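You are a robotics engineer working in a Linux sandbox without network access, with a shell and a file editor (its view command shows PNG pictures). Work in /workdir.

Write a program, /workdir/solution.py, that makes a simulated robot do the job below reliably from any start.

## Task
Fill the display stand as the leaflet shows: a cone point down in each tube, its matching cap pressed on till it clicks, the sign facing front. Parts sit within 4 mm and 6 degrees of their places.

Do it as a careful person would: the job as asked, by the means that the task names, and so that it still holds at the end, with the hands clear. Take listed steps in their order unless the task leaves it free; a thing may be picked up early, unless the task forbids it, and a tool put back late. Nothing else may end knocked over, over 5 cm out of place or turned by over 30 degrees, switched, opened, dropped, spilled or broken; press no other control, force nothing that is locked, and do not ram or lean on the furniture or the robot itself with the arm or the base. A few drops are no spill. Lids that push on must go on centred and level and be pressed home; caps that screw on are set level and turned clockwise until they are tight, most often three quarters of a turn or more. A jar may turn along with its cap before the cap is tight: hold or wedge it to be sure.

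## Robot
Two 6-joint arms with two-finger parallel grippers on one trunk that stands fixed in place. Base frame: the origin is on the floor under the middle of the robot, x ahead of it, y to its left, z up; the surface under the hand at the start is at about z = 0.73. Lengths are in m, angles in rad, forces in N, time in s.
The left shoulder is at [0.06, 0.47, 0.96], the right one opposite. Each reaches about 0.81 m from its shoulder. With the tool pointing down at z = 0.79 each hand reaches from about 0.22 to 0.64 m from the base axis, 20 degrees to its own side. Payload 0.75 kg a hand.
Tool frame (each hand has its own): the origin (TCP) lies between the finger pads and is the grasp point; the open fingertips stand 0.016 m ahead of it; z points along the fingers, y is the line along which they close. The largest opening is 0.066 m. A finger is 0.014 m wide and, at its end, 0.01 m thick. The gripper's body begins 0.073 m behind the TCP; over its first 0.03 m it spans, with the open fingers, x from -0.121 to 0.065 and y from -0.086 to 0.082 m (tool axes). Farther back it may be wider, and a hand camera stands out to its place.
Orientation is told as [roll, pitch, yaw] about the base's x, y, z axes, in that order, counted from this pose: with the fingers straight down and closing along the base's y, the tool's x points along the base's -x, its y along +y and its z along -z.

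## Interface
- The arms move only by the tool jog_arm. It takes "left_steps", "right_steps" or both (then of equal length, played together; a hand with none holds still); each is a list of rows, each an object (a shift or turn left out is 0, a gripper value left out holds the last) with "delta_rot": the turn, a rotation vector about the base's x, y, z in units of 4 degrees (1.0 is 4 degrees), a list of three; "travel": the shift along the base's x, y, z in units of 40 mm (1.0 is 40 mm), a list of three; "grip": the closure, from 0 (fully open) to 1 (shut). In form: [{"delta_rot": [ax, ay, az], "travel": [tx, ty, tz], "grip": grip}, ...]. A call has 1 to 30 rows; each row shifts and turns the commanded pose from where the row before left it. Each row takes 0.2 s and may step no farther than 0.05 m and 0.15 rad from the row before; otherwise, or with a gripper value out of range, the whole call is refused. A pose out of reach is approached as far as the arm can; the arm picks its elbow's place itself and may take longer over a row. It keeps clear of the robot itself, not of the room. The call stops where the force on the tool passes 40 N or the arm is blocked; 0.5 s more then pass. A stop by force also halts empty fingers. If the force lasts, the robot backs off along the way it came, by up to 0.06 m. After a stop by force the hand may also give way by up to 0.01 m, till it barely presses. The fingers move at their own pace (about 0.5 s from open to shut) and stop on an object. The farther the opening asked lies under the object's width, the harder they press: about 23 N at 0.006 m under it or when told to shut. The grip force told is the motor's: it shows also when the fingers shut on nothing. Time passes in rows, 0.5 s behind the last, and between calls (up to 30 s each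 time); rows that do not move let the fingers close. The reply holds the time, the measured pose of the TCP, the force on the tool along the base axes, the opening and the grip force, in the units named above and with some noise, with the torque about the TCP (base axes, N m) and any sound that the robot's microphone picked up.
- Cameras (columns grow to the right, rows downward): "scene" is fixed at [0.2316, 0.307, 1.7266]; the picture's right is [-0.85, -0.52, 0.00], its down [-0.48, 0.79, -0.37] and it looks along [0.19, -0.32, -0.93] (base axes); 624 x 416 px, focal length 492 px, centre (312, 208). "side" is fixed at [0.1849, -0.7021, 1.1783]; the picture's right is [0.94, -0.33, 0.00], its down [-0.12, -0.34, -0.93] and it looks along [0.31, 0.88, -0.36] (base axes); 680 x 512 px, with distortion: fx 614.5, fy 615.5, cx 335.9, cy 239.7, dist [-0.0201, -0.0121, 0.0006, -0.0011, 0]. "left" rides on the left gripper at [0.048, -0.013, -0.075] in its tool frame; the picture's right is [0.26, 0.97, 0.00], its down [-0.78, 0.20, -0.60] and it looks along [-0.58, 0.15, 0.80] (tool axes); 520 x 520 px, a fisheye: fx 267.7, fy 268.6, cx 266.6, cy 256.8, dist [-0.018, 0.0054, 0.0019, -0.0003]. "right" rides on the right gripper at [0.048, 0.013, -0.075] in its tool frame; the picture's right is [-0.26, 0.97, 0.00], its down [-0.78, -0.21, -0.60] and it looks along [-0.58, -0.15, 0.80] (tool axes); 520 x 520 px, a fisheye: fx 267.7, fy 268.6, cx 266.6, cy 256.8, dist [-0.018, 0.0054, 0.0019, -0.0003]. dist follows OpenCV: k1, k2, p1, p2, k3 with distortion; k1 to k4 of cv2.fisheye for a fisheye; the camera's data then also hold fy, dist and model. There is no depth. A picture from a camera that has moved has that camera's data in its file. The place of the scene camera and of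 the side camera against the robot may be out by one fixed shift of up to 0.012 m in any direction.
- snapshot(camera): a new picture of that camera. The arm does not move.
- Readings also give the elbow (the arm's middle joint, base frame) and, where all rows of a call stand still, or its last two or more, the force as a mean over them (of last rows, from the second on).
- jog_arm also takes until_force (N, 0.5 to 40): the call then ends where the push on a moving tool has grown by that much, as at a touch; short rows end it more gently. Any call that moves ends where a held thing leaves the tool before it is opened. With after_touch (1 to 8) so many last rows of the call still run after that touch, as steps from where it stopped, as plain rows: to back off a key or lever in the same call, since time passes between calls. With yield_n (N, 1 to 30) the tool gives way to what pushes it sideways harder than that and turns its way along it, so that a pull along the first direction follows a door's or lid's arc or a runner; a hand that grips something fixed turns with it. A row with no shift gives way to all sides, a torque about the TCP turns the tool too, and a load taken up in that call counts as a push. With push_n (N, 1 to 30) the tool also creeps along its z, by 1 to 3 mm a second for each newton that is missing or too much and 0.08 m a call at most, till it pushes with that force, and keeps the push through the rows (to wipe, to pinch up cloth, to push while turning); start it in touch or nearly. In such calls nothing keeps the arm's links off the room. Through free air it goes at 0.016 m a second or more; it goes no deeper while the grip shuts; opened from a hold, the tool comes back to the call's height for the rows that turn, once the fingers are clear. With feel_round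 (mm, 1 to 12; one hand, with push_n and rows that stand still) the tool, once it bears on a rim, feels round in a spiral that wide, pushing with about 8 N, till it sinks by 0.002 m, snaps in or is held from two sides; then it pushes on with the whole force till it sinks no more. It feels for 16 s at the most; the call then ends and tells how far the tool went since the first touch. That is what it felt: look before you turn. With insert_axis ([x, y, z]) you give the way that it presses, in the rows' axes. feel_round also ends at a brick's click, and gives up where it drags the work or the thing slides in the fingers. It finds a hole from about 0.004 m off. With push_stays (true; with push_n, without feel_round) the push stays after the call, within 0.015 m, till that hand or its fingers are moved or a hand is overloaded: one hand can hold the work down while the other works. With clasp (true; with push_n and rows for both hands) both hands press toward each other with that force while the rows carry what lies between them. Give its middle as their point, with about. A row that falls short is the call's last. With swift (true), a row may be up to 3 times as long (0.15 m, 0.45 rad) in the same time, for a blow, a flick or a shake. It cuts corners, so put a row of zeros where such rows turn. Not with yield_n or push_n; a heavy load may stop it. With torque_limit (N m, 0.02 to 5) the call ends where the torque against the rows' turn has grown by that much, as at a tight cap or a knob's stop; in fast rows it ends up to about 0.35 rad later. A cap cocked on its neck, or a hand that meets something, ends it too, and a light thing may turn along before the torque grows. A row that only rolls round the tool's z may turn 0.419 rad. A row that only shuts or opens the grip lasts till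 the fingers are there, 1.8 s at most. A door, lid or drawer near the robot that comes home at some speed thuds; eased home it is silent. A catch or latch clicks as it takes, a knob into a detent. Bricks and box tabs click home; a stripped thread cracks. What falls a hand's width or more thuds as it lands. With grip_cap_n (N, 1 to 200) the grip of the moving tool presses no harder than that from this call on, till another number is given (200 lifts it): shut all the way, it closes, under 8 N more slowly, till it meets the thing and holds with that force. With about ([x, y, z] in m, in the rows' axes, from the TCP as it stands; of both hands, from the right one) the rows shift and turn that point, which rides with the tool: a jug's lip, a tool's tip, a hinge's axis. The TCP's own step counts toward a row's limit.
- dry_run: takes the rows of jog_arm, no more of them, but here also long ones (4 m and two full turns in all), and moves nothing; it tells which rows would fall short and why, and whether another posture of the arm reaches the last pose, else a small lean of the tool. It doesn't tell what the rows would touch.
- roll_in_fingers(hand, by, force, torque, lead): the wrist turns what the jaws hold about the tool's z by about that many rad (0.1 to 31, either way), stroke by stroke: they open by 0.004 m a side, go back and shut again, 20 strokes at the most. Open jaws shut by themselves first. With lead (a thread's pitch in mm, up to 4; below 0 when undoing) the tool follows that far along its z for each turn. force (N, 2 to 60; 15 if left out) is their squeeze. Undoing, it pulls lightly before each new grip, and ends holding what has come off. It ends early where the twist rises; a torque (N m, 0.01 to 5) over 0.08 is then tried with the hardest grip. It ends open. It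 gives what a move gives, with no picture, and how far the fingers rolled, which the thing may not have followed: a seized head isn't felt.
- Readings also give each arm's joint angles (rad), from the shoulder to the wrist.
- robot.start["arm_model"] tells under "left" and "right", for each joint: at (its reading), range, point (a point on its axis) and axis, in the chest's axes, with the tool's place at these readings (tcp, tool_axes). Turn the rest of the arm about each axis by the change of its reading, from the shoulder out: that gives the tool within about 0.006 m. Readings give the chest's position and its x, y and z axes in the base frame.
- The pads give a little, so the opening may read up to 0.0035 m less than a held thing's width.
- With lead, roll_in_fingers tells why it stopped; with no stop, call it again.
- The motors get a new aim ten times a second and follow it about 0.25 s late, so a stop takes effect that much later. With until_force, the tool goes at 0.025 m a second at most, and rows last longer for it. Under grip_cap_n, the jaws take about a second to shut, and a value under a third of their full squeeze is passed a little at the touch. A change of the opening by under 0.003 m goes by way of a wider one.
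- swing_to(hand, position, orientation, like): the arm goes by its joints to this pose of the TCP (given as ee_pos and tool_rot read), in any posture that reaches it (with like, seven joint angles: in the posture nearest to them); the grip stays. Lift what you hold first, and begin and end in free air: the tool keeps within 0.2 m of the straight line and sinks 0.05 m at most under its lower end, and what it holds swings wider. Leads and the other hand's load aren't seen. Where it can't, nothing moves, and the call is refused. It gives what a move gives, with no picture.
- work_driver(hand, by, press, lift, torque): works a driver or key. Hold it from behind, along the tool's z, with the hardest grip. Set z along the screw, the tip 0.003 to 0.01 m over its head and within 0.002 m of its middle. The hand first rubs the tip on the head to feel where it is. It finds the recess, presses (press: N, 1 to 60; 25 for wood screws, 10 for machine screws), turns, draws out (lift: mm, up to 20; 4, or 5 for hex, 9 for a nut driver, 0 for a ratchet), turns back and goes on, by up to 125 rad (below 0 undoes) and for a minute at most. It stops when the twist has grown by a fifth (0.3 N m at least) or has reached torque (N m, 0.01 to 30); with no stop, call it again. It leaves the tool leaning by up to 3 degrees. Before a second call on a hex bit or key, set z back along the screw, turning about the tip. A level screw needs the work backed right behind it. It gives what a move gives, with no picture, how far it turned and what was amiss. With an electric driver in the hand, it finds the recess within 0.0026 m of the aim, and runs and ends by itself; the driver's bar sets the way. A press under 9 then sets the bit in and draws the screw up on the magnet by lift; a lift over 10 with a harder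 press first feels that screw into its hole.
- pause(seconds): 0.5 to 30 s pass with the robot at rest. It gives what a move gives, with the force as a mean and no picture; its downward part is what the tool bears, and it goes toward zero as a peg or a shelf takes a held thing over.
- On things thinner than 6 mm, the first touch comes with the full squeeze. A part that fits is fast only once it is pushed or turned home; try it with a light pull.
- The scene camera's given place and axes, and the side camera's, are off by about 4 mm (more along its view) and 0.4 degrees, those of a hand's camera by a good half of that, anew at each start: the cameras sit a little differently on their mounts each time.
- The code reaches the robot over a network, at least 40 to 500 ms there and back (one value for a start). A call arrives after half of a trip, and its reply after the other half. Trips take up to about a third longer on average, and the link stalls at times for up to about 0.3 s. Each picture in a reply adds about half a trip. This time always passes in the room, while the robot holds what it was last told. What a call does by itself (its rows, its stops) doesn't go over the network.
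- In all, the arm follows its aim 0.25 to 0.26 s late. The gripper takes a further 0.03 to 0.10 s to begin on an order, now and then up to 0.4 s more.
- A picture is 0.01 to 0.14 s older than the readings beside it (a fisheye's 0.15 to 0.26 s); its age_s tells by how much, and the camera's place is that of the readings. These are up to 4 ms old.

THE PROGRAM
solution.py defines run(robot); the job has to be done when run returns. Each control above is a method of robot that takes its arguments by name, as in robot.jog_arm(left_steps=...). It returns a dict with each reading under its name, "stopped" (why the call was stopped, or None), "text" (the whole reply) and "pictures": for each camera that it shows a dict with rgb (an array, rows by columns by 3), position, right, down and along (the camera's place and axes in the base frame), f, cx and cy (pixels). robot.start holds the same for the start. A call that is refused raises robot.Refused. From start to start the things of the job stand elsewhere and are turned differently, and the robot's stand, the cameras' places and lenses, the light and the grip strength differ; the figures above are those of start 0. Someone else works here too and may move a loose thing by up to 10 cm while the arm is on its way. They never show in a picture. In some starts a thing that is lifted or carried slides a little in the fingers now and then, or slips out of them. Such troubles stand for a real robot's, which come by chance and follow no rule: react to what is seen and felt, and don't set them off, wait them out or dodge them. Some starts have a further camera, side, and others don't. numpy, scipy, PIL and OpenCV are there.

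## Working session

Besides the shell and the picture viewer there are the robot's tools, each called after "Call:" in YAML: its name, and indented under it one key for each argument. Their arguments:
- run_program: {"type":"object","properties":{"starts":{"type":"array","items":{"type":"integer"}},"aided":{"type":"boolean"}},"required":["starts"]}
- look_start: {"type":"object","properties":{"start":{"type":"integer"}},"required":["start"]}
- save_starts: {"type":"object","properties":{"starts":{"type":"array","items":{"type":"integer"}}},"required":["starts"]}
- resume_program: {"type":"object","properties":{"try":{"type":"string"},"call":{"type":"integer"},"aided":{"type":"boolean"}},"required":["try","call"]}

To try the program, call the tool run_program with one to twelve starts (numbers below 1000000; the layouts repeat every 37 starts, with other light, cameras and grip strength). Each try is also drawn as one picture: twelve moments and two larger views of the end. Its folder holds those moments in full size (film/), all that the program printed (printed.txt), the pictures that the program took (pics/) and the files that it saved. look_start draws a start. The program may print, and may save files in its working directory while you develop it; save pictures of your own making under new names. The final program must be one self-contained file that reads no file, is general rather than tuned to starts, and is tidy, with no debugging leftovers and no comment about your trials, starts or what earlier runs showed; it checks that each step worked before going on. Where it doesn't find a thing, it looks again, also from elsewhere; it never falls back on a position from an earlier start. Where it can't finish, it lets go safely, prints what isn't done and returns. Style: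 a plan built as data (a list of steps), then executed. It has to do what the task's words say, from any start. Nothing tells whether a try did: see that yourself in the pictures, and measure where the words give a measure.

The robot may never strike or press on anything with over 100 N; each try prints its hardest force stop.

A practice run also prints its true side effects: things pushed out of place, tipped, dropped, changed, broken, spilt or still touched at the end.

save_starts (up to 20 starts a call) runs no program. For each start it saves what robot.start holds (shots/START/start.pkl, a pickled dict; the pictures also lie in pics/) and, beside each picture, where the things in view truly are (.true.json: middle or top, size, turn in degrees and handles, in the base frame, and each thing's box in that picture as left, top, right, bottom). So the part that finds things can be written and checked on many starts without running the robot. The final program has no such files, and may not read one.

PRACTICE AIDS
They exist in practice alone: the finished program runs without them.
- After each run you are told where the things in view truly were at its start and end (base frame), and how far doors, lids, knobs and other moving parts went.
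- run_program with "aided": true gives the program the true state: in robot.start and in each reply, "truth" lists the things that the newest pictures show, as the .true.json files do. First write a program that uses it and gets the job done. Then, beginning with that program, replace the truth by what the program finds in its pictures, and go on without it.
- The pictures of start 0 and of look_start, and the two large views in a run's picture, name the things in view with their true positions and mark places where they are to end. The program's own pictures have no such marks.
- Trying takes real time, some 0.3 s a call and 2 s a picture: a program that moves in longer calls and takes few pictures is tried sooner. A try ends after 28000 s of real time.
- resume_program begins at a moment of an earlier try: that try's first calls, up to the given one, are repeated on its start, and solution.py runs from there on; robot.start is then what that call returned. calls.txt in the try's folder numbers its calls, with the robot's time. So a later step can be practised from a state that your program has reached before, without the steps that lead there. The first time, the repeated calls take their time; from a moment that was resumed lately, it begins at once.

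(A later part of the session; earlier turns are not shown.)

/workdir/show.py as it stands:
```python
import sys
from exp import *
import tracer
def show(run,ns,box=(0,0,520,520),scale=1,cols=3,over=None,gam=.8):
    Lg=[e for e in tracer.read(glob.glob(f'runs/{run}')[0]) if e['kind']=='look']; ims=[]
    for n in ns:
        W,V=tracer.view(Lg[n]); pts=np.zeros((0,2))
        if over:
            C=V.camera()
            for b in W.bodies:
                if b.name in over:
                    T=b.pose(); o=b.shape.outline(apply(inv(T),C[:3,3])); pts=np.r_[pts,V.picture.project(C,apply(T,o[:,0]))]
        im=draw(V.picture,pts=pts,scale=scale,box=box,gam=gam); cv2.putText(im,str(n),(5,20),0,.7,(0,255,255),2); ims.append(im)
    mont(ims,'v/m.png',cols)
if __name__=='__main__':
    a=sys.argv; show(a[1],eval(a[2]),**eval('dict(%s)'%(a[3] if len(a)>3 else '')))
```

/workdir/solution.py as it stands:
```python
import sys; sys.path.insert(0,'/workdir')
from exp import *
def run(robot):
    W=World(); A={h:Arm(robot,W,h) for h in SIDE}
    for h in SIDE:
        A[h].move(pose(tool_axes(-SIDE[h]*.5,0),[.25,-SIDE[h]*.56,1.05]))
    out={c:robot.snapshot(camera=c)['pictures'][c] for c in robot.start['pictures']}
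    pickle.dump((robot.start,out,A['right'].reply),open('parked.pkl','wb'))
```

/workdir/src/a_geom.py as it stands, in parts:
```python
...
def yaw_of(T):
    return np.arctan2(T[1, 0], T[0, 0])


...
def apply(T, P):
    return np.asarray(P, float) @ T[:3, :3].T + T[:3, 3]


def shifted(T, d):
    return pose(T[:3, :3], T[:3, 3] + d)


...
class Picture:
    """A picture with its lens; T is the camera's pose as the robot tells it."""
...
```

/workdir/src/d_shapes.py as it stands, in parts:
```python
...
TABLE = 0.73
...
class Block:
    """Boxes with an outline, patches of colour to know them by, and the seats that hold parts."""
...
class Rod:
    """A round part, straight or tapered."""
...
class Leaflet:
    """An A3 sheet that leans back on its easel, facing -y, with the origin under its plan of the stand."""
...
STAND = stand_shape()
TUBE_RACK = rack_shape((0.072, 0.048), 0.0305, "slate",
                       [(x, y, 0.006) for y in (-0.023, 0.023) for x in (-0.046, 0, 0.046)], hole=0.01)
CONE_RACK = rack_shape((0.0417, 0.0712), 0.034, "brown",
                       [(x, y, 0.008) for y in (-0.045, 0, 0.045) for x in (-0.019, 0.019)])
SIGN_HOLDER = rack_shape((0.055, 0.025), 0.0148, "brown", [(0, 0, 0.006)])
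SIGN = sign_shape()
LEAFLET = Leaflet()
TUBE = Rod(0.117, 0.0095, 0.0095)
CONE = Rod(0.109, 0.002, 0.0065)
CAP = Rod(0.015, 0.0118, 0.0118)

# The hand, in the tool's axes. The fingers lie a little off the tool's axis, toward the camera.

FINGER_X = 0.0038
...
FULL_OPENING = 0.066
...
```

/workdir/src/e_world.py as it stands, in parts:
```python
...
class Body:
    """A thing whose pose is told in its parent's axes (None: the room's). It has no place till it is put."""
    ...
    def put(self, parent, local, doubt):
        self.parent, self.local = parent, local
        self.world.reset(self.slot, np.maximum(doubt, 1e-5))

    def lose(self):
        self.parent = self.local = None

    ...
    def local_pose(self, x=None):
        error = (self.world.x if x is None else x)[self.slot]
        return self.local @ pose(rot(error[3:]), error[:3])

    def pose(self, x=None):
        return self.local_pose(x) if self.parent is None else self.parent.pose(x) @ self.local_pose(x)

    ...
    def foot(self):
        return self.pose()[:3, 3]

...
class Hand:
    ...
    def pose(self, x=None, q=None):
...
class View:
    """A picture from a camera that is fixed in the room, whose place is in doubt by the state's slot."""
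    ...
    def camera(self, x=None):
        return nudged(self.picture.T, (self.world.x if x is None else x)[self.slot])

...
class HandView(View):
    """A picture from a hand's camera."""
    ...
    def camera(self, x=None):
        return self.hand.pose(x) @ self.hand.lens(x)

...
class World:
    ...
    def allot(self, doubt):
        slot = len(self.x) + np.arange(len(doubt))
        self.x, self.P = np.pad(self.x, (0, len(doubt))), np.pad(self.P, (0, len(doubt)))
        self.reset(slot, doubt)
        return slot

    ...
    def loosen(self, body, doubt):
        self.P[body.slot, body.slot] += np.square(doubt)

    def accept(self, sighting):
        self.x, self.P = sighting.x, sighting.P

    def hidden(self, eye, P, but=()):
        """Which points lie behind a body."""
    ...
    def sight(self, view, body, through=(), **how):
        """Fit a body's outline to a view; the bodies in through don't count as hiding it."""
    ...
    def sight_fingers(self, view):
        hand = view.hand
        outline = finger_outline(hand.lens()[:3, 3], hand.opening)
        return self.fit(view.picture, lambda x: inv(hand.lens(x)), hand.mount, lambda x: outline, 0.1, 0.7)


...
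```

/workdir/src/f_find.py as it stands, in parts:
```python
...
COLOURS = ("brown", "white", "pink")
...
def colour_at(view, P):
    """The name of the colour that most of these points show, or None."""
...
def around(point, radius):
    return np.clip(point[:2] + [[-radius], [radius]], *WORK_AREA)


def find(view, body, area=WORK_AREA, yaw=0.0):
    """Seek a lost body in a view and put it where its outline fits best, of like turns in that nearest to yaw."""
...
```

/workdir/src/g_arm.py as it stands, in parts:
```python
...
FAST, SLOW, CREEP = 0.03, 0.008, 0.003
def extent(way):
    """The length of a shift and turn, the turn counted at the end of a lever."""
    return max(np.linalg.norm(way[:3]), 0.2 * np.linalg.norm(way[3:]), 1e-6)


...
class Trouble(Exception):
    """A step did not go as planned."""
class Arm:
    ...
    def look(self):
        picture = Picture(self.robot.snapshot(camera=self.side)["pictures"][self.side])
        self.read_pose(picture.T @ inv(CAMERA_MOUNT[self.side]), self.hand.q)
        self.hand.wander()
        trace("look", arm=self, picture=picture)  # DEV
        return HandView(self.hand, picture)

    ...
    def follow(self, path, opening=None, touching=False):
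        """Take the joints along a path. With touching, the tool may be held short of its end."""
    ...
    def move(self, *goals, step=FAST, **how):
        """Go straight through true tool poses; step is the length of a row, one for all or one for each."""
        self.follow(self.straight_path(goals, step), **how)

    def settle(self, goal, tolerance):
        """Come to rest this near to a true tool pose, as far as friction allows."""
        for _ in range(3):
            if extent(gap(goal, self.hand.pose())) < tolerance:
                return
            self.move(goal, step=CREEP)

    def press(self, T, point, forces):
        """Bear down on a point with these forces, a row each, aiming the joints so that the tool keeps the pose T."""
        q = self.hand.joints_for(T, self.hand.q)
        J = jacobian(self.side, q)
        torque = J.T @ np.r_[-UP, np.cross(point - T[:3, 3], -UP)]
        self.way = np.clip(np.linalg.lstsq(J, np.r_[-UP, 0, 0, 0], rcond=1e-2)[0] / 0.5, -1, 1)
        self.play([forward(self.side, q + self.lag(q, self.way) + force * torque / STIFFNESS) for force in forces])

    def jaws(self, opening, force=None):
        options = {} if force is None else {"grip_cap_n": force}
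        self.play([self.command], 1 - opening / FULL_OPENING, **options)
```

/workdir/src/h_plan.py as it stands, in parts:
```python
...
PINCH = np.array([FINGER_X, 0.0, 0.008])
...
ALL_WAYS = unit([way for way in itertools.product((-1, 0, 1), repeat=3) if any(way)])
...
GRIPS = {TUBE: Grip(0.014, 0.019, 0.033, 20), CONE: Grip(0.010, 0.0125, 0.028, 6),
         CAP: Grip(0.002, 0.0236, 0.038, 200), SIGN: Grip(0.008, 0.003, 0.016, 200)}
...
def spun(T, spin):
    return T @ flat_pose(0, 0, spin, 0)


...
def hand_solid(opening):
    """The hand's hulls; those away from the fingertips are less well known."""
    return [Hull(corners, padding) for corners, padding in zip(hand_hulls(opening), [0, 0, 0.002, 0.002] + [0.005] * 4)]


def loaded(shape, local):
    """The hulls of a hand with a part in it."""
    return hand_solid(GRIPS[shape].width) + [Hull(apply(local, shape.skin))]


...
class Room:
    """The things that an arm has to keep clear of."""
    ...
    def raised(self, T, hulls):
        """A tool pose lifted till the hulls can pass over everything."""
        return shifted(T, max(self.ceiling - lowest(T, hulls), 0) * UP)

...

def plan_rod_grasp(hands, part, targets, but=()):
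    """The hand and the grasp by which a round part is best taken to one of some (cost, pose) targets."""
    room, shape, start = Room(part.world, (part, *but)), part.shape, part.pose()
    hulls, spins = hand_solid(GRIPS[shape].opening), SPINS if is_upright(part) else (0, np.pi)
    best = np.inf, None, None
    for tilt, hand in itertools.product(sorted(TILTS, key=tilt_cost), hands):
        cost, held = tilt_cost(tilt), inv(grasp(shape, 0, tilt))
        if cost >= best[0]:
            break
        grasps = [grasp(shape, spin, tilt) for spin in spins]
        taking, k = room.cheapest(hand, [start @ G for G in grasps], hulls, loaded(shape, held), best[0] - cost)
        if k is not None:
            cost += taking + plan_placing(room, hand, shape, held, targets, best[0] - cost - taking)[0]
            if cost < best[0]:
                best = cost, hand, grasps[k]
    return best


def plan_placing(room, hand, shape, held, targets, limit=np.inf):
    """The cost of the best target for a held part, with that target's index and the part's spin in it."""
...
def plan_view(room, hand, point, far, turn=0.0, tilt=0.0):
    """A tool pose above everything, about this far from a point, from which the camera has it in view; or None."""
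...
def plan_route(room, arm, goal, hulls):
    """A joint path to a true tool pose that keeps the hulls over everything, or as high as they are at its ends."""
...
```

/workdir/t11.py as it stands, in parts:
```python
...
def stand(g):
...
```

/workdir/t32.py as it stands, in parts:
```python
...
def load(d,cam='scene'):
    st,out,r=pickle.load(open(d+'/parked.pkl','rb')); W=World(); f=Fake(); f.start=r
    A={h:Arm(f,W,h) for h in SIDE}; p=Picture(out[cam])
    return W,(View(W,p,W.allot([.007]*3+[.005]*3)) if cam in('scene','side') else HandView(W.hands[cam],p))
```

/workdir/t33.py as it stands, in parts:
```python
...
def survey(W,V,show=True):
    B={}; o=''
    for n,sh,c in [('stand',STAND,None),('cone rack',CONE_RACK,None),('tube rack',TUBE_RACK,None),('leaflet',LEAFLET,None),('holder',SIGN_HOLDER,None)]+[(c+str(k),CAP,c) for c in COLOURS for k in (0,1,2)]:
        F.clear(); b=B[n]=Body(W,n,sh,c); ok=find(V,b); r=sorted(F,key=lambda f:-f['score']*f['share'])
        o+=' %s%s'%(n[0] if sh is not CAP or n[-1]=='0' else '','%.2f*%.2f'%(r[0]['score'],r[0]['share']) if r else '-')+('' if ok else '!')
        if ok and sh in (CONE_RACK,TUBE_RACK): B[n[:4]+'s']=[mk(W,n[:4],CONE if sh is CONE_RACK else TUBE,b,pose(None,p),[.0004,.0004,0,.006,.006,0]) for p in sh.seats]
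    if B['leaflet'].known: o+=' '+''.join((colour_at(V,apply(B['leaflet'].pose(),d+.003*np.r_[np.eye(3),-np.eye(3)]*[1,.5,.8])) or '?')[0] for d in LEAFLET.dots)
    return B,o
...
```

```bash
cd /workdir
cat > src/j_job.py <<'E'
from h_plan import *  # DEV

# --------------------------------------------------------------- the job

PARK = {side: pose(TOOL_DOWN, [0.25, -0.47 * SIDE[side], 1.03]) for side in SIDE}
LOOKOUTS = [("left", (0.42, 0.15)), ("right", (0.45, -0.15)), ("left", (0.3, 0.3)), ("left", (0.26, 0.1)),
            ("left", (0.58, 0.25)), ("right", (0.3, -0.25)), ("right", (0.6, -0.1)), ("right", (0.3, 0.0))]
HOLE_DEPTH = 0.0278
CONE_IN_TUBE, CAP_ON_TUBE = 0.004, 0.108
SEATED = np.array([0.0004, 0.0004, 0.0005, 0.012, 0.012, 0])
NUDGED = np.array([0.0007, 0.0007, 0, 0, 0, 0.008])
SHOVED = np.array([0.005, 0.005, 0, 0, 0, 0.05])


@dataclass
class Carry:
    """A held part and the place, in another body's axes, that it is on its way to."""
    arm: Arm
    part: Body
    base: Body
    place: np.ndarray

    def aim(self, up=0.0):
        """The tool pose that has the part this high over its place."""
        return shifted(self.base.pose() @ self.place, up * UP) @ inv(self.part.local_pose())

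    def height(self):
        return self.part.foot[2] - (self.base.pose() @ self.place)[2, 3]


class Job:
    def __init__(self, robot):
        self.robot, self.world = robot, World()
        world = self.world
        self.arms = {side: Arm(robot, world, side) for side in SIDE}
        self.cameras = {name: world.allot([0.008] * 3 + [0.005] * 3)
                        for name in ("scene", "side") if name in robot.start["pictures"]}
        self.stand, self.leaflet = Body(world, "stand", STAND), Body(world, "leaflet", LEAFLET)
        self.cone_rack, self.tube_rack = Body(world, "cone rack", CONE_RACK), Body(world, "tube rack", TUBE_RACK)
        self.holder = Body(world, "sign holder", SIGN_HOLDER)
        self.blocks = [self.stand, self.cone_rack, self.tube_rack, self.holder]
        self.parts = [Body(world, colour + " cap", CAP, colour) for colour in COLOURS * 2]
        for rack, name, shape in ((self.tube_rack, "tube", TUBE), (self.cone_rack, "cone", CONE), (self.holder, "sign", SIGN)):
            for seat in rack.shape.seats:
                self.parts.append(Body(world, name, shape))
                self.parts[-1].put(rack, pose(None, seat), SEATED)
        self.colours = None
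        self.placed = {}

    # ---- getting about

    def hulls(self, arm):
        part = self.held(arm)
        return loaded(part.shape, part.local_pose()) if part else hand_solid(round(arm.hand.opening, 3))

    def held(self, arm):
        return next((part for part in self.parts if part.parent is arm.hand), None)

    def rise(self, arm):
        T = arm.hand.pose()
        high = Room(self.world).raised(T, self.hulls(arm))
        if high[2, 3] > T[2, 3] + 0.003:
            arm.move(high)

    def travel(self, arm, goal, opening=None):
        """Rise, and cross over everything to a tool pose; the other arm makes way first."""
        other = self.other(arm)
        if goal is not PARK[arm.side] and extent(gap(PARK[other.side], other.hand.pose())) > 0.06:
            self.park(other)
        self.rise(arm)
        arm.follow(plan_route(Room(self.world), arm, goal, self.hulls(arm)), opening=opening)

    def other(self, arm):
        return next(other for other in self.arms.values() if other is not arm)

    def park(self, arm):
        self.travel(arm, PARK[arm.side])

    # ---- looking

    def check(self, view, body, least, samples=20, **how):
        """Narrow a body's place by a view. False where it isn't there, None where too little of it is in view."""
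        sighting = self.world.sight(view, body, **how)
        trace("sight", name=body.name, sighting=sighting, slot=body.slot)  # DEV
        if len(sighting.hits) < samples:
            return None
        if sighting.share < least or sighting.surprise > 5:
            return False
        self.world.accept(sighting)
        return True

    def observe(self, arm, focus=None):
        """Take a picture with a hand's camera and correct it by the blocks nearby; the focus has to be in its place."""
        view = arm.look()
        eye = view.camera()[:3, 3]
        for block in sorted(self.blocks, key=lambda b: b is not focus):
            if not block.known or (block is not focus and np.linalg.norm(block.foot - eye) > 0.3):
                continue
            if self.check(view, block, 0.7, samples=40) is False and block is focus:
                self.world.loosen(block, SHOVED)
                if not self.check(view, block, 0.7):
                    self.refind(view, block)
        return view

    def refind(self, view, body):
        """Seek a body near the place that it has gone from."""
        was = body.pose()
        body.lose()
        find(view, body, around(was[:3, 3], 0.13), yaw_of(was))
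        raise Trouble(f"the {body.name} is not where it was")

    def view_of(self, arm, point, far, turn=0.0, tilt=0.0, focus=None):
        T = plan_view(Room(self.world), arm.hand, point, far, turn, tilt)
        if T is None:
            return None
        self.travel(arm, T, opening=None if self.held(arm) else FULL_OPENING)
        return self.observe(arm, focus)

    def views(self):
        """Pictures of the table: from the fixed cameras with the arms parked, then from the hands' lookouts."""
        for arm in self.arms.values():
            self.park(arm)
        for name, slot in self.cameras.items():
            view = View(self.world, Picture(self.robot.snapshot(camera=name)["pictures"][name]), slot)
            trace("room", view=view)  # DEV
            for block in self.blocks:
                if block.known:
                    self.check(view, block, 0.7)
            yield view
        for side, spot in LOOKOUTS:
            view = self.view_of(self.arms[side], np.r_[spot, TABLE], 0.28)
            if view:
                yield view

    def survey(self):
        """Find everything on the table and read the leaflet's plan of the stand."""
        needed = self.blocks[:3] + [self.leaflet, self.holder]
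        for view in self.views():
            for body in needed + [part for part in self.parts if part.shape is CAP]:
                if not body.known:
                    find(view, body)
            if self.leaflet.known and not self.colours:
                spots = LEAFLET.dots[:, None] + 0.003 * ALL_WAYS
                colours = [colour_at(view, apply(self.leaflet.pose(), P)) for P in spots]
                self.colours = colours if all(colours.count(colour) == 2 for colour in COLOURS) else None
            if self.colours and all(body.known for body in needed):
                return
        raise Trouble("not found: " + (", ".join(body.name for body in needed if not body.known) or "the leaflet's plan"))

    def calibrate(self, side):
        """Learn how far an arm's readings are out, from views of the stand."""
        arm, seen = self.arms[side], 0
        for far, turn, tilt in ((0.2, 0, 0.1), (0.15, 0.5, 0.3), (0.13, -0.4, 0.5), (0.2, 0.3, 0.0), (0.16, -0.2, 0.2)):
            view = self.view_of(arm, self.stand.top, far, turn, tilt, focus=self.stand)
            if view and seen == 0:
                self.world.accept(self.world.sight_fingers(view))
            seen += view is not None
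            if seen == 3:
                return
        raise Trouble(f"the {side} hand can't get a view of the stand")

    def sort_cones(self):
        """Tell the colours of the cones in their rack."""
        cones = [part for part in self.parts if part.shape is CONE]
        for far, turn, tilt in ((0.15, 0, 0.3), (0.15, 0.6, 0.4), (0.15, -0.6, 0.4)):
            view = self.view_of(self.arms["right"], self.cone_rack.top + 0.04 * UP, far, turn, tilt, focus=self.cone_rack)
            for cone in cones if view else ():
                P = apply(cone.pose(), np.outer(np.linspace(0.06, 0.1, 9), UP))
                cone.colour = colour_at(view, P[~self.world.hidden(view.camera()[:3, 3], P, but=(cone,))]) or cone.colour
            if all(sum(cone.colour == colour for cone in cones) == 2 for colour in COLOURS):
                return
        raise Trouble("the cones' colours can't be told")

    # ---- taking and carrying

    def fetch(self, shape, colour, targets, but=()):
        """Take the loose part of this kind that is the easiest to bring to a target. Returns the arm and the part."""
        loose = [p for p in self.parts if p.shape is shape and p.colour == colour and p not in self.placed.values()]
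        for arm in self.arms.values():
            if self.held(arm) in loose:
                return arm, self.held(arm)
        best = np.inf, None, None, None
        for part in loose:
            if part.known:
                cost, hand, G = plan_rod_grasp(self.world.hands.values(), part, targets, but, best[0])
                best = (cost, hand, G, part) if hand else best
        cost, hand, G, part = best
        if part is None:
            raise Trouble("no part is within reach")
        trace("note", text=f"fetch {part.name} {hand.side} cost {cost:.2f} tilt {np.degrees(np.arccos(-G[2, 2])):.0f}")  # DEV
        self.take(self.arms[hand.side], part, G)
        return self.arms[hand.side], part

    def take(self, arm, part, G):
        """Pick a part up by the grasp G, after looking at it from above."""
        grip, rack = GRIPS[part.shape], part.parent
        self.travel(arm, Room(self.world).raised(part.pose() @ G, hand_solid(grip.opening)), opening=grip.opening)
        self.spot(arm, part)
        if arm.hand.pose()[2, 3] > (part.pose() @ G)[2, 3] + 0.06:
            arm.move(shifted(part.pose() @ G, 0.03 * UP))
            self.spot(arm, part)
        T = part.pose() @ G
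        arm.move(shifted(T, 0.022 * UP), T, step=[FAST, SLOW])
        arm.settle(T, 0.0015)
        arm.jaws(0, grip.force)
        self.attach(arm, part, G)
        if rack:
            self.world.loosen(rack, NUDGED)
        self.feel(arm, part)
        T = arm.hand.pose()
        arm.move(shifted(T, 0.03 * UP), Room(self.world).raised(T, self.hulls(arm)), step=[SLOW, FAST])
        self.feel(arm, part)

    def spot(self, arm, part):
        """Make sure of the place of a part that is to be taken."""
        view = self.observe(arm, part.parent)
        if part.parent is None and not self.check(view, part, 0.7):
            self.refind(view, part)
        if part.shape is CONE:
            self.check(view, part, 0.55)

    def attach(self, arm, part, G):
        """Note that the jaws have shut on a part: they centre it and set it square to them."""
        local = inv(G)
        pinch = apply(inv(arm.hand.pose()) @ part.pose() @ G, PINCH)
        local = shifted(local, (pinch - PINCH) * [1, 0, 1])
        if part.shape is not SIGN:
            local = spun(local, np.arctan2(-G[0, 1], G[1, 1]))
        part.put(arm.hand, local, [0.001, 0.0004, 0.001, 0.008, 0.015, 0])

    def feel(self, arm, part):
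        """The jaws' opening must be the part's width."""
        if not -0.004 < arm.hand.opening - GRIPS[part.shape].width < 0.002:
            part.lose()
            raise Trouble(f"the {part.name} is not in the hand")

    def bring(self, arm, part, base, places, mouth, but=()):
        """Carry a held part to just over the mouth of one of some (cost, place) pairs on a base."""
        room = Room(self.world, but)
        targets = [(extra, base.pose() @ place) for extra, place in places]
        _, index, spin = plan_placing(room, arm.hand, part.shape, part.local_pose(), targets)
        if index is None:
            raise Trouble(f"the {part.name} can't be brought to its place")
        carry = Carry(arm, part, base, spun(places[index][1], spin))
        self.travel(arm, room.raised(carry.aim(), self.hulls(arm)))
        self.line_up(carry)
        arm.move(carry.aim(mouth + 0.008))
        self.line_up(carry)
        arm.move(carry.aim(mouth + 0.003), step=CREEP)
        arm.settle(carry.aim(mouth + 0.003), 0.0009)
        return carry

    def line_up(self, carry):
        """Measure the held part and what it goes into."""
        self.feel(carry.arm, carry.part)
        view = self.observe(carry.arm, self.stand)
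        self.check(view, carry.part, 0.5, samples=15, through=[p for p in self.parts if p.shape is TUBE])
        if carry.base is not self.stand:
            self.check(view, carry.base, 0.6, through=[p for p in self.parts if p.parent is carry.base])

    def let_go(self, carry, place):
        """Open the jaws, draw back and look at the part in its place."""
        arm, part = carry.arm, carry.part
        arm.jaws(GRIPS[part.shape].opening)
        part.put(carry.base, place, SEATED)
        self.world.loosen(self.stand, NUDGED)
        arm.move(shifted(arm.hand.pose(), 0.035 * UP), step=SLOW)
        view = self.observe(arm, self.stand)
        self.check(view, part, 0.5, through=[carry.base] if part.shape is CONE else [])
        return view

    # ---- the steps

    def set_tube(self, seat):
        place = pose(None, STAND.seats[seat])
        arm, tube = self.fetch(TUBE, None, [(0, self.stand.pose() @ place)])
        carry = self.bring(arm, tube, self.stand, [(0, place)], HOLE_DEPTH)
        arm.move(carry.aim(HOLE_DEPTH - 0.011), step=CREEP, touching=True)
        trace("note", text=f"tube in: height {carry.height() * 1000:.1f}")  # DEV
        if carry.height() > HOLE_DEPTH - 0.005:
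            raise Trouble("the tube catches on the rim of its hole")
        arm.move(carry.aim(0.0), step=SLOW, touching=True)
        trace("note", text=f"tube down: height {carry.height() * 1000:.1f}")  # DEV
        self.let_go(carry, place)
        self.placed[TUBE, seat] = tube

    def set_cone(self, seat):
        tube = self.placed[TUBE, seat]
        places = [(20 * more, pose(None, (0.036 + more) * UP)) for more in (0, 0.012, 0.024, 0.036)]
        arm, cone = self.fetch(CONE, self.colours[seat], [(extra, tube.pose() @ place) for extra, place in places])
        carry = self.bring(arm, cone, tube, places, TUBE.height - 0.036)
        arm.move(carry.aim(), step=2 * SLOW, touching=True)
        trace("note", text=f"cone down: height {carry.height() * 1000:.1f}")  # DEV
        self.let_go(carry, pose(None, CONE_IN_TUBE * UP))
        self.placed[CONE, seat] = cone

    def set_cap(self, seat):
        tube, place = self.placed[TUBE, seat], pose(None, CAP_ON_TUBE * UP)
        but = (tube, self.placed[CONE, seat])
        arm, cap = self.fetch(CAP, self.colours[seat], [(0, tube.pose() @ place)], but)
        carry = self.bring(arm, cap, tube, [(0, place)], TUBE.height - CAP_ON_TUBE, but)
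        arm.move(carry.aim(0.002), step=CREEP, touching=True)
        force, clicked = 0, False
        while force < 25 and not clicked:
            arm.press(carry.aim(), tube.top, force + np.array([1.5, 3.5, 5]))
            force, clicked = force + 5, "snap" in str(arm.reply.get("heard"))
            trace("note", text=f"press {force}: {(gap(carry.aim(), arm.hand.pose()) * 1000).round(1)} {arm.reply.get('heard')}")  # DEV
        arm.press(arm.hand.pose(), tube.top, [force / 2, 0, -2])
        if not clicked:
            raise Trouble("the cap has not clicked")
        self.let_go(carry, place)
        self.placed[CAP, seat] = cap

    def seat_order(self, side):
        """The lower tier before the upper, each from the far end, so that the hand passes over the least."""
        far = np.linalg.norm(apply(self.stand.pose(), STAND.seats) - SHOULDER[side], axis=1)
        return sorted(range(len(far)), key=lambda seat: (STAND.seats[seat, 2], -far[seat]))

    def finish(self):
        for arm in self.arms.values():
            self.park(arm)

    def recover(self):
        for arm in self.arms.values():
            if not self.held(arm):
                arm.jaws(max(arm.hand.opening, 0.03))
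            self.rise(arm)


@dataclass
class Step:
    label: str
    action: object
    args: tuple = ()


def opening_steps(job):
    return [Step("find the things and read the leaflet", job.survey)] + [
        Step(f"learn the {side} arm's errors", job.calibrate, (side,)) for side in ("right", "left")]


def filling_steps(job):
    return ([Step(f"stand a tube in hole {seat + 1}", job.set_tube, (seat,)) for seat in job.seat_order("left")]
            + [Step("tell the cones' colours", job.sort_cones)]
            + [Step(f"put a {job.colours[seat]} cone in tube {seat + 1}", job.set_cone, (seat,)) for seat in job.seat_order("right")]
            + [Step(f"press a {job.colours[seat]} cap on tube {seat + 1}", job.set_cap, (seat,)) for seat in job.seat_order("left")]
            + [Step("take the hands clear", job.finish)])


def execute(job, steps):
    for step in steps:
        trace("note", text="== " + step.label)  # DEV
        for _ in range(3):
            try:
                step.action(*step.args)
                break
            except Trouble as trouble:
                print(f"{step.label}: {trouble}")
                trace("note", text=f"TROUBLE {trouble}")  # DEV
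                job.recover()
        else:
            return False
    return True


def run(robot):
    job = Job(robot)
    if execute(job, opening_steps(job)) and execute(job, filling_steps(job)):
        print("done")
E
python - <<'E'
p='/workdir/src/h_plan.py'; s=open(p).read()
s=s.replace("def plan_rod_grasp(hands, part, targets, but=()):","def plan_rod_grasp(hands, part, targets, but=(), limit=np.inf):").replace('''    best = np.inf, None, None
    for tilt, hand in''','''    best = limit, None, None
    for tilt, hand in''')
open(p,'w').write(s)
E
cat > src/tracer.py <<'E'
import pickle,copy,numpy as np,cv2,os,builtins
N=[0]; OUT=[None]; T0=[0]
def log(t):
    if OUT[0] is None: OUT[0]=open('log.txt','w',buffering=1)
    OUT[0].write(t+'\n')
def r1(v): return ' '.join('%.1f'%x for x in v)
def trace(kind,**d):
    arm=d.pop('arm',None)
    if arm is not None:
        T0[0]=arm.reply.get('t')
        d.update(side=arm.side,q=arm.hand.q.copy(),opening=arm.hand.opening,T=arm.hand.pose(),t=arm.reply.get('t'),trim=arm.trim.copy(),way=arm.way.copy(),command=arm.command.copy())
        if kind=='jog':
            d['reply']={k:v for k,v in arm.reply.items() if k not in('pictures',)}
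            if arm.reply.get('heard') or arm.reply['stopped']: log('   heard %s stopped %s'%(arm.reply.get('heard'),arm.reply['stopped']))
            if 'grip' in d['rows'][-1] and len(d['rows'])==1: log('   jaws %.1f F %.1f'%(1000*arm.hand.opening,arm.squeeze))
    if kind=='move': log('   move %s t%.0f miss %s%s w%.1f'%(arm.side[0],T0[0],r1(d['miss'][:3]*1000),' T' if d['touching'] else '',1000*arm.hand.opening))
    if kind in('look','room'):
        if kind=='room': v=d.pop('view'); p=v.picture; W=v.world; d['slot']=v.slot
        else: p=d.pop('picture'); W=arm.world
        d['world']=pickle.dumps(W); d['n']=N[0]; log('  look %d %s'%(N[0],d.get('side','room'))); N[0]+=1
        d['pic']=copy.copy(p); d['pic'].rgb=None; d['png']=cv2.imencode('.png',p.rgb)[1]
    if kind=='sight':
        s=d['sighting']; log('    %s %.2f/%d s%.1f x %s'%(d['name'],s.share,len(s.hits),s.surprise,r1(s.x[d['slot']]*1000))); return
    if kind=='find': log('    find %s %.2f*%.2f/%d at %s'%(d['name'],d['score'],d['share'],d['n'],d['T'][:2,3].round(3))); return
    if kind=='note': log(d['text']+' (t%.0f)'%T0[0])
    d['kind']=kind
    with open('trace.pkl','ab') as f: pickle.dump(d,f)
builtins.trace=trace
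def read(path):
    L=[]
    with open(path+'/trace.pkl','rb') as f:
        while True:
            try: L.append(pickle.load(f))
            except (EOFError,pickle.UnpicklingError): return L
def view(e):
    import e_world,d_shapes
    W=pickle.loads(e['world']); p=e['pic']; p.rgb=cv2.imdecode(e['png'],1)
    for b in W.things:
        for s in [getattr(d_shapes,n) for n in 'STAND TUBE_RACK CONE_RACK SIGN_HOLDER SIGN LEAFLET TUBE CONE CAP'.split()]:
            if type(s) is type(b.shape) and abs(s.height-b.shape.height)<1e-4: b.shape=s
    return W,(e_world.HandView(W.hands[e['side']],p) if e['kind']=='look' else e_world.View(W,p,e['slot']))
E
python - <<'E'
p='/workdir/src/d_shapes.py'; s=open(p).read()
# shapes are pickled by name in traces
s=s.replace('''CAP = Rod(0.015, 0.0118, 0.0118)
''','''CAP = Rod(0.015, 0.0118, 0.0118)
for _n in "STAND TUBE_RACK CONE_RACK SIGN_HOLDER SIGN LEAFLET TUBE CONE CAP".split(): globals()[_n].tag = _n  # DEV
Block.__reduce__ = Rod.__reduce__ = Leaflet.__reduce__ = lambda self: self.tag  # DEV
''')
open(p,'w').write(s)
p='/workdir/src/tracer.py'; s=open(p).read()
a=s.index('    for b in W.things'); b=s.index('    return W,(')
open(p,'w').write(s[:a]+s[b:])
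E
cat > devsol.py <<'E'
import os; os.environ['OMP_NUM_THREADS']=os.environ['OPENBLAS_NUM_THREADS']='1'
import sys; sys.path.insert(0,'/workdir/src')
import tracer,cv2; cv2.setNumThreads(1)
from j_job import *
E
cp devsol.py solution.py; sed -i "s/if e\['kind'\]=='look'\]/if e['kind'] in('look','room')]/" show.py; python -c "import solution"
```

```text
(no output)
```

Call:
run_program:
  starts: [7,29,16]

```text
start 7: the program ran to its end; ended at 614 s after 326 calls; force stops 0; side effects: none; picture: runs/013_start7/film.png
truly, at the start (base frame, m): display stand middle [0.362, 0.084, 0.758], turned -80.0 degrees; clear tube middle [0.432, 0.334, 0.795], turned -82.0 degrees; brown cone middle [0.366, -0.127, 0.792], turned -93.0 degrees; clear tube middle [0.438, 0.289, 0.795], turned -82.0 degrees; white cone middle [0.276, -0.121, 0.792], turned -93.0 degrees; clear tube middle [0.445, 0.243, 0.795], turned -82.0 degrees; pink cone middle [0.321, -0.124, 0.792], turned -93.0 degrees; clear tube middle [0.477, 0.341, 0.795], turned -82.0 degrees; brown cone middle [0.364, -0.165, 0.792], turned -93.0 degrees; clear tube middle [0.484, 0.295, 0.795], turned -82.0 degrees; white cone middle [0.274, -0.159, 0.792], turned -93.0 degrees; clear tube middle [0.49, 0.25, 0.795], turned -82.0 degrees; pink cone middle [0.319, -0.162, 0.792], turned -93.0 degrees; sign middle [0.372, -0.294, 0.757], turned -113.0 degrees; brown cap middle [0.202, 0.17, 0.738], turned -70.0 degrees; white cap middle [0.342, 0.37, 0.738], turned -105.0 degrees
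truly, at the end (base frame, m): display stand middle [0.362, 0.084, 0.758], turned -80.0 degrees; clear tube middle [0.358, 0.037, 0.797], turned -104.0 degrees; brown cone middle [0.391, 0.137, 0.817], turned -55.0 degrees; clear tube middle [0.35, 0.082, 0.797], turned -104.0 degrees; white cone middle [0.351, 0.084, 0.797], turned -44.0 degrees; clear tube middle [0.342, 0.127, 0.797], turned -104.0 degrees; pink cone middle [0.36, 0.037, 0.796], turned -104.0 degrees; clear tube middle [0.405, 0.045, 0.816], turned -102.0 degrees; brown cone middle [0.342, 0.127, 0.796], turned -138.0 degrees; clear tube middle [0.397, 0.09, 0.817], turned -91.0 degrees; white cone middle [0.399, 0.091, 0.817], turned -44.0 degrees; clear tube middle [0.39, 0.136, 0.817], turned -104.0 degrees; pink cone middle [0.406, 0.047, 0.817], turned -44.0 degrees; sign middle [0.372, -0.294, 0.757], turned -113.0 degrees; brown cap middle [0.202, 0.17, 0.738], turned -70.0 degrees; white cap middle [0.35, 0.082, 0.853], turned -111.0 degrees
press a white cap on tube 5: no part is within reach
press a white cap on tube 5: no part is within reach
press a white cap on tube 5: no part is within reach

start 29: the program ran to its end; ended at 738 s after 415 calls; force stops 0; side effects: display cap is still touched; picture: runs/013_start29/film.png
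truly, at the start (base frame, m): display stand middle [0.495, 0.02, 0.758], turned -95.0 degrees; clear tube middle [0.494, 0.292, 0.795], turned -81.0 degrees; brown cone middle [0.616, -0.143, 0.792], turned -75.0 degrees; clear tube middle [0.501, 0.247, 0.795], turned -81.0 degrees; white cone middle [0.529, -0.166, 0.792], turned -75.0 degrees; clear tube middle [0.508, 0.202, 0.795], turned -81.0 degrees; pink cone middle [0.572, -0.155, 0.792], turned -75.0 degrees; clear tube middle [0.539, 0.3, 0.795], turned -81.0 degrees; brown cone middle [0.625, -0.18, 0.792], turned -75.0 degrees; clear tube middle [0.546, 0.254, 0.795], turned -81.0 degrees; white cone middle [0.538, -0.203, 0.792], turned -75.0 degrees; clear tube middle [0.553, 0.209, 0.795], turned -81.0 degrees; pink cone middle [0.582, -0.192, 0.792], turned -75.0 degrees; sign middle [0.348, -0.256, 0.757], turned -125.0 degrees; brown cap middle [0.317, 0.139, 0.738], turned -114.0 degrees; white cap middle [0.423, 0.301, 0.738], turned -81.0 degrees
truly, at the end (base frame, m): display stand middle [0.496, 0.02, 0.758], turned -97.0 degrees; clear tube middle [0.478, -0.024, 0.797], turned -69.0 degrees; brown cone middle [0.538, 0.063, 0.817], turned -118.0 degrees; clear tube middle [0.489, 0.067, 0.797], turned -96.0 degrees; white cone middle [0.534, 0.018, 0.817], turned -170.0 degrees; clear tube middle [0.537, 0.061, 0.817], turned -66.0 degrees; pink cone middle [0.528, -0.03, 0.817], turned -68.0 degrees; clear tube middle [0.484, 0.021, 0.797], turned -97.0 degrees; brown cone middle [0.475, 0.118, 0.756], turned 56.0 degrees; clear tube middle [0.527, -0.03, 0.817], turned -16.0 degrees; white cone middle [0.483, 0.022, 0.796], turned -108.0 degrees; clear tube middle [0.532, 0.016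, 0.817], turned -131.0 degrees; pink cone middle [0.478, -0.022, 0.797], turned -85.0 degrees; sign middle [0.348, -0.256, 0.757], turned -125.0 degrees; brown cap middle [0.317, 0.139, 0.738], turned -114.0 degrees; white cap middle [0.484, 0.021, 0.853], turned -46.0 degrees
stand a tube in hole 3: the tube catches on the rim of its hole
stand a tube in hole 1: the tube catches on the rim of its hole
stand a tube in hole 4: the tube catches on the rim of its hole
press a pink cap on tube 6: the cap has not clicked
press a pink cap on tube 6: the cap has not clicked
press a pink cap on tube 6: the cap has not clicked

start 16: the program crashed; ended at 192 s after 87 calls; force stops 0; side effects: display tube is still touched; picture: runs/013_start16/film.png
truly, at the start (base frame, m): display stand middle [0.323, 0.041, 0.758], turned -30.0 degrees; clear tube middle [0.482, 0.336, 0.795], turned -104.0 degrees; brown cone middle [0.409, -0.098, 0.792], turned -80.0 degrees; clear tube middle [0.471, 0.291, 0.795], turned -104.0 degrees; white cone middle [0.321, -0.113, 0.792], turned -80.0 degrees; clear tube middle [0.46, 0.246, 0.795], turned -104.0 degrees; pink cone middle [0.365, -0.106, 0.792], turned -80.0 degrees; clear tube middle [0.527, 0.325, 0.795], turned -104.0 degrees; brown cone middle [0.416, -0.136, 0.792], turned -80.0 degrees; clear tube middle [0.516, 0.28, 0.795], turned -104.0 degrees; white cone middle [0.327, -0.151, 0.792], turned -80.0 degrees; clear tube middle [0.505, 0.235, 0.795], turned -104.0 degrees; pink cone middle [0.371, -0.143, 0.792], turned -80.0 degrees; sign middle [0.452, -0.284, 0.757], turned -118.0 degrees; brown cap middle [0.324, 0.17, 0.738], turned -109.0 degrees; white cap middle [0.381, 0.347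, 0.738], turned -102.0 degrees
truly, at the end (base frame, m): display stand middle [0.323, 0.041, 0.758], turned -30.0 degrees; clear tube middle [0.357, 0.007, 0.797], turned -101.0 degrees; brown cone middle [0.409, -0.098, 0.792], turned -80.0 degrees; clear tube middle [0.318, 0.031, 0.797], turned -102.0 degrees; white cone middle [0.321, -0.113, 0.792], turned -80.0 degrees; clear tube middle [0.277, 0.053, 0.797], turned -138.0 degrees; pink cone middle [0.365, -0.106, 0.792], turned -80.0 degrees; clear tube middle [0.383, 0.047, 0.928], turned -100.0 degrees; brown cone middle [0.416, -0.136, 0.792], turned -80.0 degrees; clear tube middle [0.517, 0.281, 0.795], turned -104.0 degrees; white cone middle [0.327, -0.151, 0.792], turned -80.0 degrees; clear tube middle [0.506, 0.237, 0.795], turned -104.0 degrees; pink cone middle [0.371, -0.143, 0.792], turned -80.0 degrees; sign middle [0.452, -0.284, 0.757], turned -118.0 degrees; brown cap middle [0.324, 0.17, 0.738], turned -109.0 degrees; white cap middle [0.381, 0.347, 0.738], turned -102.0 degrees
stand a tube in hole 6: the tube catches on the rim of its hole
Traceback (most recent call last):
  File "/workdir/src/j_job.py", line 355, in execute
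    step.action(*step.args)
    ~~~~~~~~~~~^^^^^^^^^^^^
  File "/workdir/src/j_job.py", line 281, in set_tube
    raise Trouble("the tube catches on the rim of its hole")
g_arm.Trouble: the tube catches on the rim of its hole

During handling of the above exception, another exception occurred:

Traceback (most recent call last):
  File "/workdir/src/j_job.py", line 368, in run
    if execute(job, opening_steps(job)) and execute(job, filling_steps(job)):
                                            ~~~~~~~^^^^^^^^^^^^^^^^^^^^^^^^^
  File "/workdir/src/j_job.py", line 360, in execute
    job.recover()
    ~~~~~~~~~~~^^
  File "/workdir/src/j_job.py", line 326, in recover
    arm.jaws(max(arm.hand.opening, 0.03))
    ~~~~~~~~^^^^^^^^^^^^^^^^^^^^^^^^^^^^^
  File "/workdir/src/g_arm.py", line 174, in jaws
    self.play([self.command], 1 - opening / FULL_OPENING, **options)
    ~~~~~~~~~^^^^^^^^^^^^^^^^^^^^^^^^^^^^^^^^^^^^^^^^^^^^^^^^^^^^^^^
  File "/workdir/src/g_arm.py", line 94, in play
    self.take(self.robot.jog_arm(**{self.side + "_steps": rows[k:k + 30]}, **options))
              ~~~~~~~~~~~~~~~~~~^^^^^^^^^^^^^^^^^^^^^^^^^^^^^^^^^^^^^^^^^^^^^^^^^^^^^
Refused: -0.0015151515151514694 is not a number from 0 to 1
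```

```bash
cd /workdir
grep -v '^    find' runs/013_start16/log.txt | head -75; echo ...; tail -22 runs/013_start16/log.txt
```

```text
== find the things and read the leaflet (t0)
   move l t4 miss 0.5 -0.4 -2.2 w66.1
   move r t9 miss 0.8 -0.2 -1.3 w66.1
  look 0 room
== learn the right arm's errors (t9)
   move r t27 miss -0.6 -0.9 -1.6 w66.1
  look 1 right
    stand 0.95/355 s1.3 x 2.3 -3.0 0.0 0.0 0.0 7.6
   move r t32 miss -0.6 1.1 -0.7 w66.1
  look 2 right
    stand 0.97/355 s1.2 x 1.5 -4.4 0.0 0.0 0.0 7.9
    cone rack 1.00/46 s1.9 x 6.5 -2.1 -0.0 -0.0 0.0 -6.6
   move r t36 miss 2.3 1.0 -1.0 w66.1
  look 3 right
    stand 0.97/355 s1.4 x 0.3 -6.4 0.0 -0.0 -0.0 10.0
    cone rack 0.84/88 s2.7 x 8.2 -2.3 -0.0 -0.0 -0.0 -2.6
== learn the left arm's errors (t36)
   move r t43 miss -0.6 2.0 -1.1 w66.1
   move l t48 miss 0.9 0.7 -0.7 w66.1
  look 4 left
    stand 0.93/348 s0.9 x 4.0 -6.4 0.0 -0.0 -0.0 13.5
   move l t52 miss 1.0 -0.2 -1.4 w66.1
  look 5 left
    stand 0.98/362 s0.7 x 5.2 -6.0 0.0 -0.0 -0.0 12.6
   move l t56 miss -2.2 -0.9 0.1 w66.1
  look 6 left
    stand 0.93/362 s1.2 x 5.9 -6.1 0.0 -0.0 -0.0 12.1
== stand a tube in hole 3 (t56)
fetch tube left cost 0.10 tilt 15 (t56)
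   move l t63 miss -0.1 1.8 -0.7 w33.0
  look 7 left
    tube rack 0.93/148 s2.3 x -4.4 -1.1 -0.0 0.0 0.0 27.5
   move l t66 miss 0.6 -0.3 1.7 w33.0
   move l t67 miss -0.3 0.5 -0.3 w33.0
   jaws 17.7 F 18.1
   move l t72 miss 0.2 -0.2 -2.6 w17.7
   move l t77 miss -1.3 0.8 1.3 w17.7
  look 8 left
    stand 0.92/223 s0.6 x 4.5 -5.7 0.0 -0.0 -0.0 11.4
    tube 0.61/56 s0.8 x 0.4 -0.1 0.0 1.3 9.4 -0.0
   move l t80 miss -0.9 0.5 0.1 w17.7
  look 9 left
    stand 0.99/198 s1.0 x 4.5 -5.7 0.0 -0.0 -0.0 11.1
    cone rack 0.63/67 s3.9 x 9.3 -1.1 -0.0 -0.0 -0.0 -3.5
    tube 0.66/56 s0.4 x 0.3 -0.1 0.1 1.0 9.3 -0.0
   move l t82 miss -0.6 -0.5 -0.1 w17.7
   move l t83 miss 0.5 1.4 -1.3 w17.7
   move l t84 miss 0.1 -0.7 0.9 w17.7
   move l t86 miss -0.9 0.3 -1.2 w17.7
   move l t88 miss -0.3 -0.6 0.7 T w17.7
tube in: height 17.5 (t88)
   move l t89 miss -0.2 0.3 1.6 T w17.7
tube down: height 1.6 (t89)
   jaws 33.0 F 0.0
   move l t93 miss -0.6 0.4 -1.7 w33.0
  look 10 left
    stand 1.00/190 s0.6 x 4.7 -5.9 0.0 -0.0 -0.0 10.3
    cone rack 0.67/93 s5.3 x 9.0 -0.5 -0.0 -0.0 -0.0 -5.0
    tube 0.63/52 s0.5 x -0.0 0.1 0.0 4.0 -4.3 -0.0
== stand a tube in hole 2 (t93)
fetch tube left cost 0.06 tilt 10 (t93)
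   move l t96 miss -0.2 0.7 -0.9 w33.0
   move l t100 miss 2.6 -1.7 1.8 w33.0
  look 11 left
    tube rack 0.96/130 s0.7 x -4.3 -1.2 -0.0 0.0 0.0 32.2
   move l t103 miss 0.4 0.8 0.4 w33.0
   jaws 17.9 F 18.5
   move l t108 miss -0.3 2.3 -0.4 w17.9
   move l t112 miss -0.2 1.4 0.8 w17.9
  look 12 left
    stand 0.92/299 s0.7 x 4.8 -5.9 0.0 -0.0 -0.0 10.0
    tube 0.62/53 s0.5 x -0.0 -0.1 0.4 -0.3 3.6 0.0
   move l t115 miss 0.3 -1.7 -0.6 w17.9
  look 13 left
    stand 0.98/265 s0.8 x 4.8 -5.8 0.0 -0.0 -0.0 9.8
...
fetch tube left cost 0.08 tilt 10 (t161)
   move l t167 miss 0.6 -1.8 1.1 w32.7
  look 19 left
    tube rack 0.80/152 s0.5 x -3.7 -1.5 -0.0 0.0 0.0 29.5
   move l t170 miss 0.6 0.8 0.5 w32.7
   jaws 17.7 F 18.7
   move l t175 miss -0.2 0.6 -1.1 w17.7
   move l t179 miss 1.2 1.4 0.7 w17.7
  look 20 left
    stand 0.91/176 s0.9 x 5.1 -5.9 0.0 -0.0 -0.0 10.2
    tube 0.41/54 s0.8 x 0.3 -0.2 0.3 -1.8 7.7 -0.0
   move l t182 miss -0.9 0.8 1.4 w17.7
  look 21 left
    stand 0.89/146 s0.8 x 5.1 -5.9 0.0 -0.0 -0.0 10.3
    tube 0.65/55 s0.8 x 0.1 -0.1 0.5 -1.5 6.4 0.0
   move l t184 miss -0.4 0.7 -0.6 w17.7
   move l t185 miss 0.6 -0.4 0.8 w17.7
   move l t186 miss 0.1 -0.3 0.1 w17.7
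   move l t188 miss 1.9 -2.6 8.0 T w17.7
tube in: height 24.9 (t188)
TROUBLE the tube catches on the rim of its hole (t188)
   move l t191 miss -0.3 -0.2 -0.6 w17.7
```

```bash
cd /workdir; grep -E -B3 '^(tube in|TROUBLE)' runs/013_start29/log.txt | grep -E 'tube in|TROUBLE| T w' | head -40; grep -E '^(fetch|cone down|press|==)|heard' runs/013_start29/log.txt | tail -62 | cut -c1-110
```

```text
   move l t87 miss 1.6 -1.4 7.3 T w18.2
tube in: height 24.1 (t87)
TROUBLE the tube catches on the rim of its hole (t87)
   move l t98 miss -0.3 -0.2 0.4 T w18.2
tube in: height 17.2 (t98)
   move l t129 miss 0.1 -0.6 2.9 T w18.0
tube in: height 19.8 (t129)
   move l t159 miss 2.2 -1.3 8.1 T w17.8
tube in: height 25.0 (t159)
TROUBLE the tube catches on the rim of its hole (t159)
   move l t173 miss 1.3 -0.3 4.2 T w17.7
tube in: height 21.0 (t173)
   move l t210 miss 0.5 0.0 3.7 T w18.1
tube in: height 20.6 (t210)
   move l t247 miss -0.6 0.2 -0.9 T w17.8
tube in: height 15.9 (t247)
   move l t282 miss 2.3 -1.8 8.1 T w18.0
tube in: height 25.1 (t282)
TROUBLE the tube catches on the rim of its hole (t282)
   move l t293 miss 0.4 -0.4 2.2 T w17.7
tube in: height 19.0 (t293)
TROUBLE the cap has not clicked (t695)
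TROUBLE the cap has not clicked (t716)
TROUBLE the cap has not clicked (t735)
== stand a tube in hole 3 (t55)
fetch tube left cost 0.65 tilt 35 (t55)
== stand a tube in hole 2 (t103)
fetch tube left cost 0.25 tilt 25 (t103)
== stand a tube in hole 1 (t134)
fetch tube left cost 0.06 tilt 20 (t134)
== stand a tube in hole 6 (t178)
fetch tube left cost 1.08 tilt 45 (t178)
== stand a tube in hole 5 (t216)
fetch tube left cost 0.75 tilt 35 (t216)
== stand a tube in hole 4 (t252)
fetch tube left cost 0.39 tilt 30 (t252)
== tell the cones' colours (t299)
== put a brown cone in tube 1 (t310)
fetch cone right cost 2.99 tilt 50 (t310)
cone down: height 20.4 (t343)
== put a white cone in tube 2 (t348)
fetch cone right cost 0.58 tilt 35 (t348)
cone down: height -5.0 (t382)
== put a pink cone in tube 3 (t386)
fetch cone right cost 0.27 tilt 25 (t386)
cone down: height -3.1 (t417)
== put a brown cone in tube 4 (t420)
fetch cone right cost 2.98 tilt 50 (t420)
cone down: height -1.1 (t454)
== put a white cone in tube 5 (t457)
fetch cone right cost 0.98 tilt 40 (t457)
cone down: height 0.0 (t489)
== put a pink cone in tube 6 (t494)
fetch cone right cost 0.43 tilt 35 (t494)
cone down: height -0.2 (t525)
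== press a pink cap on tube 3 (t528)
fetch pink cap left cost 1.03 tilt 30 (t528)
   heard snap stopped None
press 5: [-1.   0.7 -1.1  2.1  1.6 -0.5] snap (t564)
== press a white cap on tube 2 (t569)
fetch white cap left cost 0.83 tilt 20 (t569)
   heard snap stopped None
press 5: [ 0.3 -0.4 -1.2 -3.6 -1.2 -0.1] snap (t603)
== press a brown cap on tube 1 (t608)
fetch brown cap left cost 0.38 tilt 15 (t608)
press 5: [-0.6 -0.1 -1.2 -0.3  0.6  3.1] None (t642)
press 10: [-1.   0.2 -1.6  1.1  2.   3.1] None (t643)
   heard snap stopped None
press 15: [-1.5  1.  -2.   4.1  6.1  2.8] snap (t644)
== press a pink cap on tube 6 (t649)
fetch pink cap left cost 1.40 tilt 40 (t649)
press 5: [-0.4 -0.2  1.5 -0.7 -1.9 -0.8] None (t688)
press 10: [-1.1  1.1 -0.2  6.9  3.3  0.2] None (t689)
press 15: [-1.9  1.8 -0.8 11.2  7.4 -0. ] None (t691)
press 20: [-3.6  3.1 -2.3 21.7 15.3 -0.2] None (t692)
press 25: [-4.5  3.9 -3.8 25.3 18.8 -0.3] None (t693)
press 5: [  1.   -1.2   6.  -10.1 -10.8   0.4] None (t710)
press 10: [-0.2 -0.5  5.9 -3.6 -4.5  0.1] None (t711)
press 15: [-1.7  1.6  4.8  6.2  2.6 -1. ] None (t712)
press 20: [-2.9  3.1  3.5 14.1 10.3  0.7] None (t714)
press 25: [ -9.5  10.1 -19.6  61.5  51.6  -4.4] None (t715)
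press 5: [-1.2  1.3 -4.9  9.1  5.1 -3.4] None (t728)
press 10: [-2.3  2.5 -5.2 15.8  8.3 -1.9] None (t729)
press 15: [-3.6  3.8 -5.3 21.1 15.7 -1.4] None (t731)
press 20: [-4.6  4.7 -5.7 28.1 21.6  1.8] None (t732)
press 25: [-5.9  6.7 -6.3 36.9 29.7 -1.5] None (t733)
```

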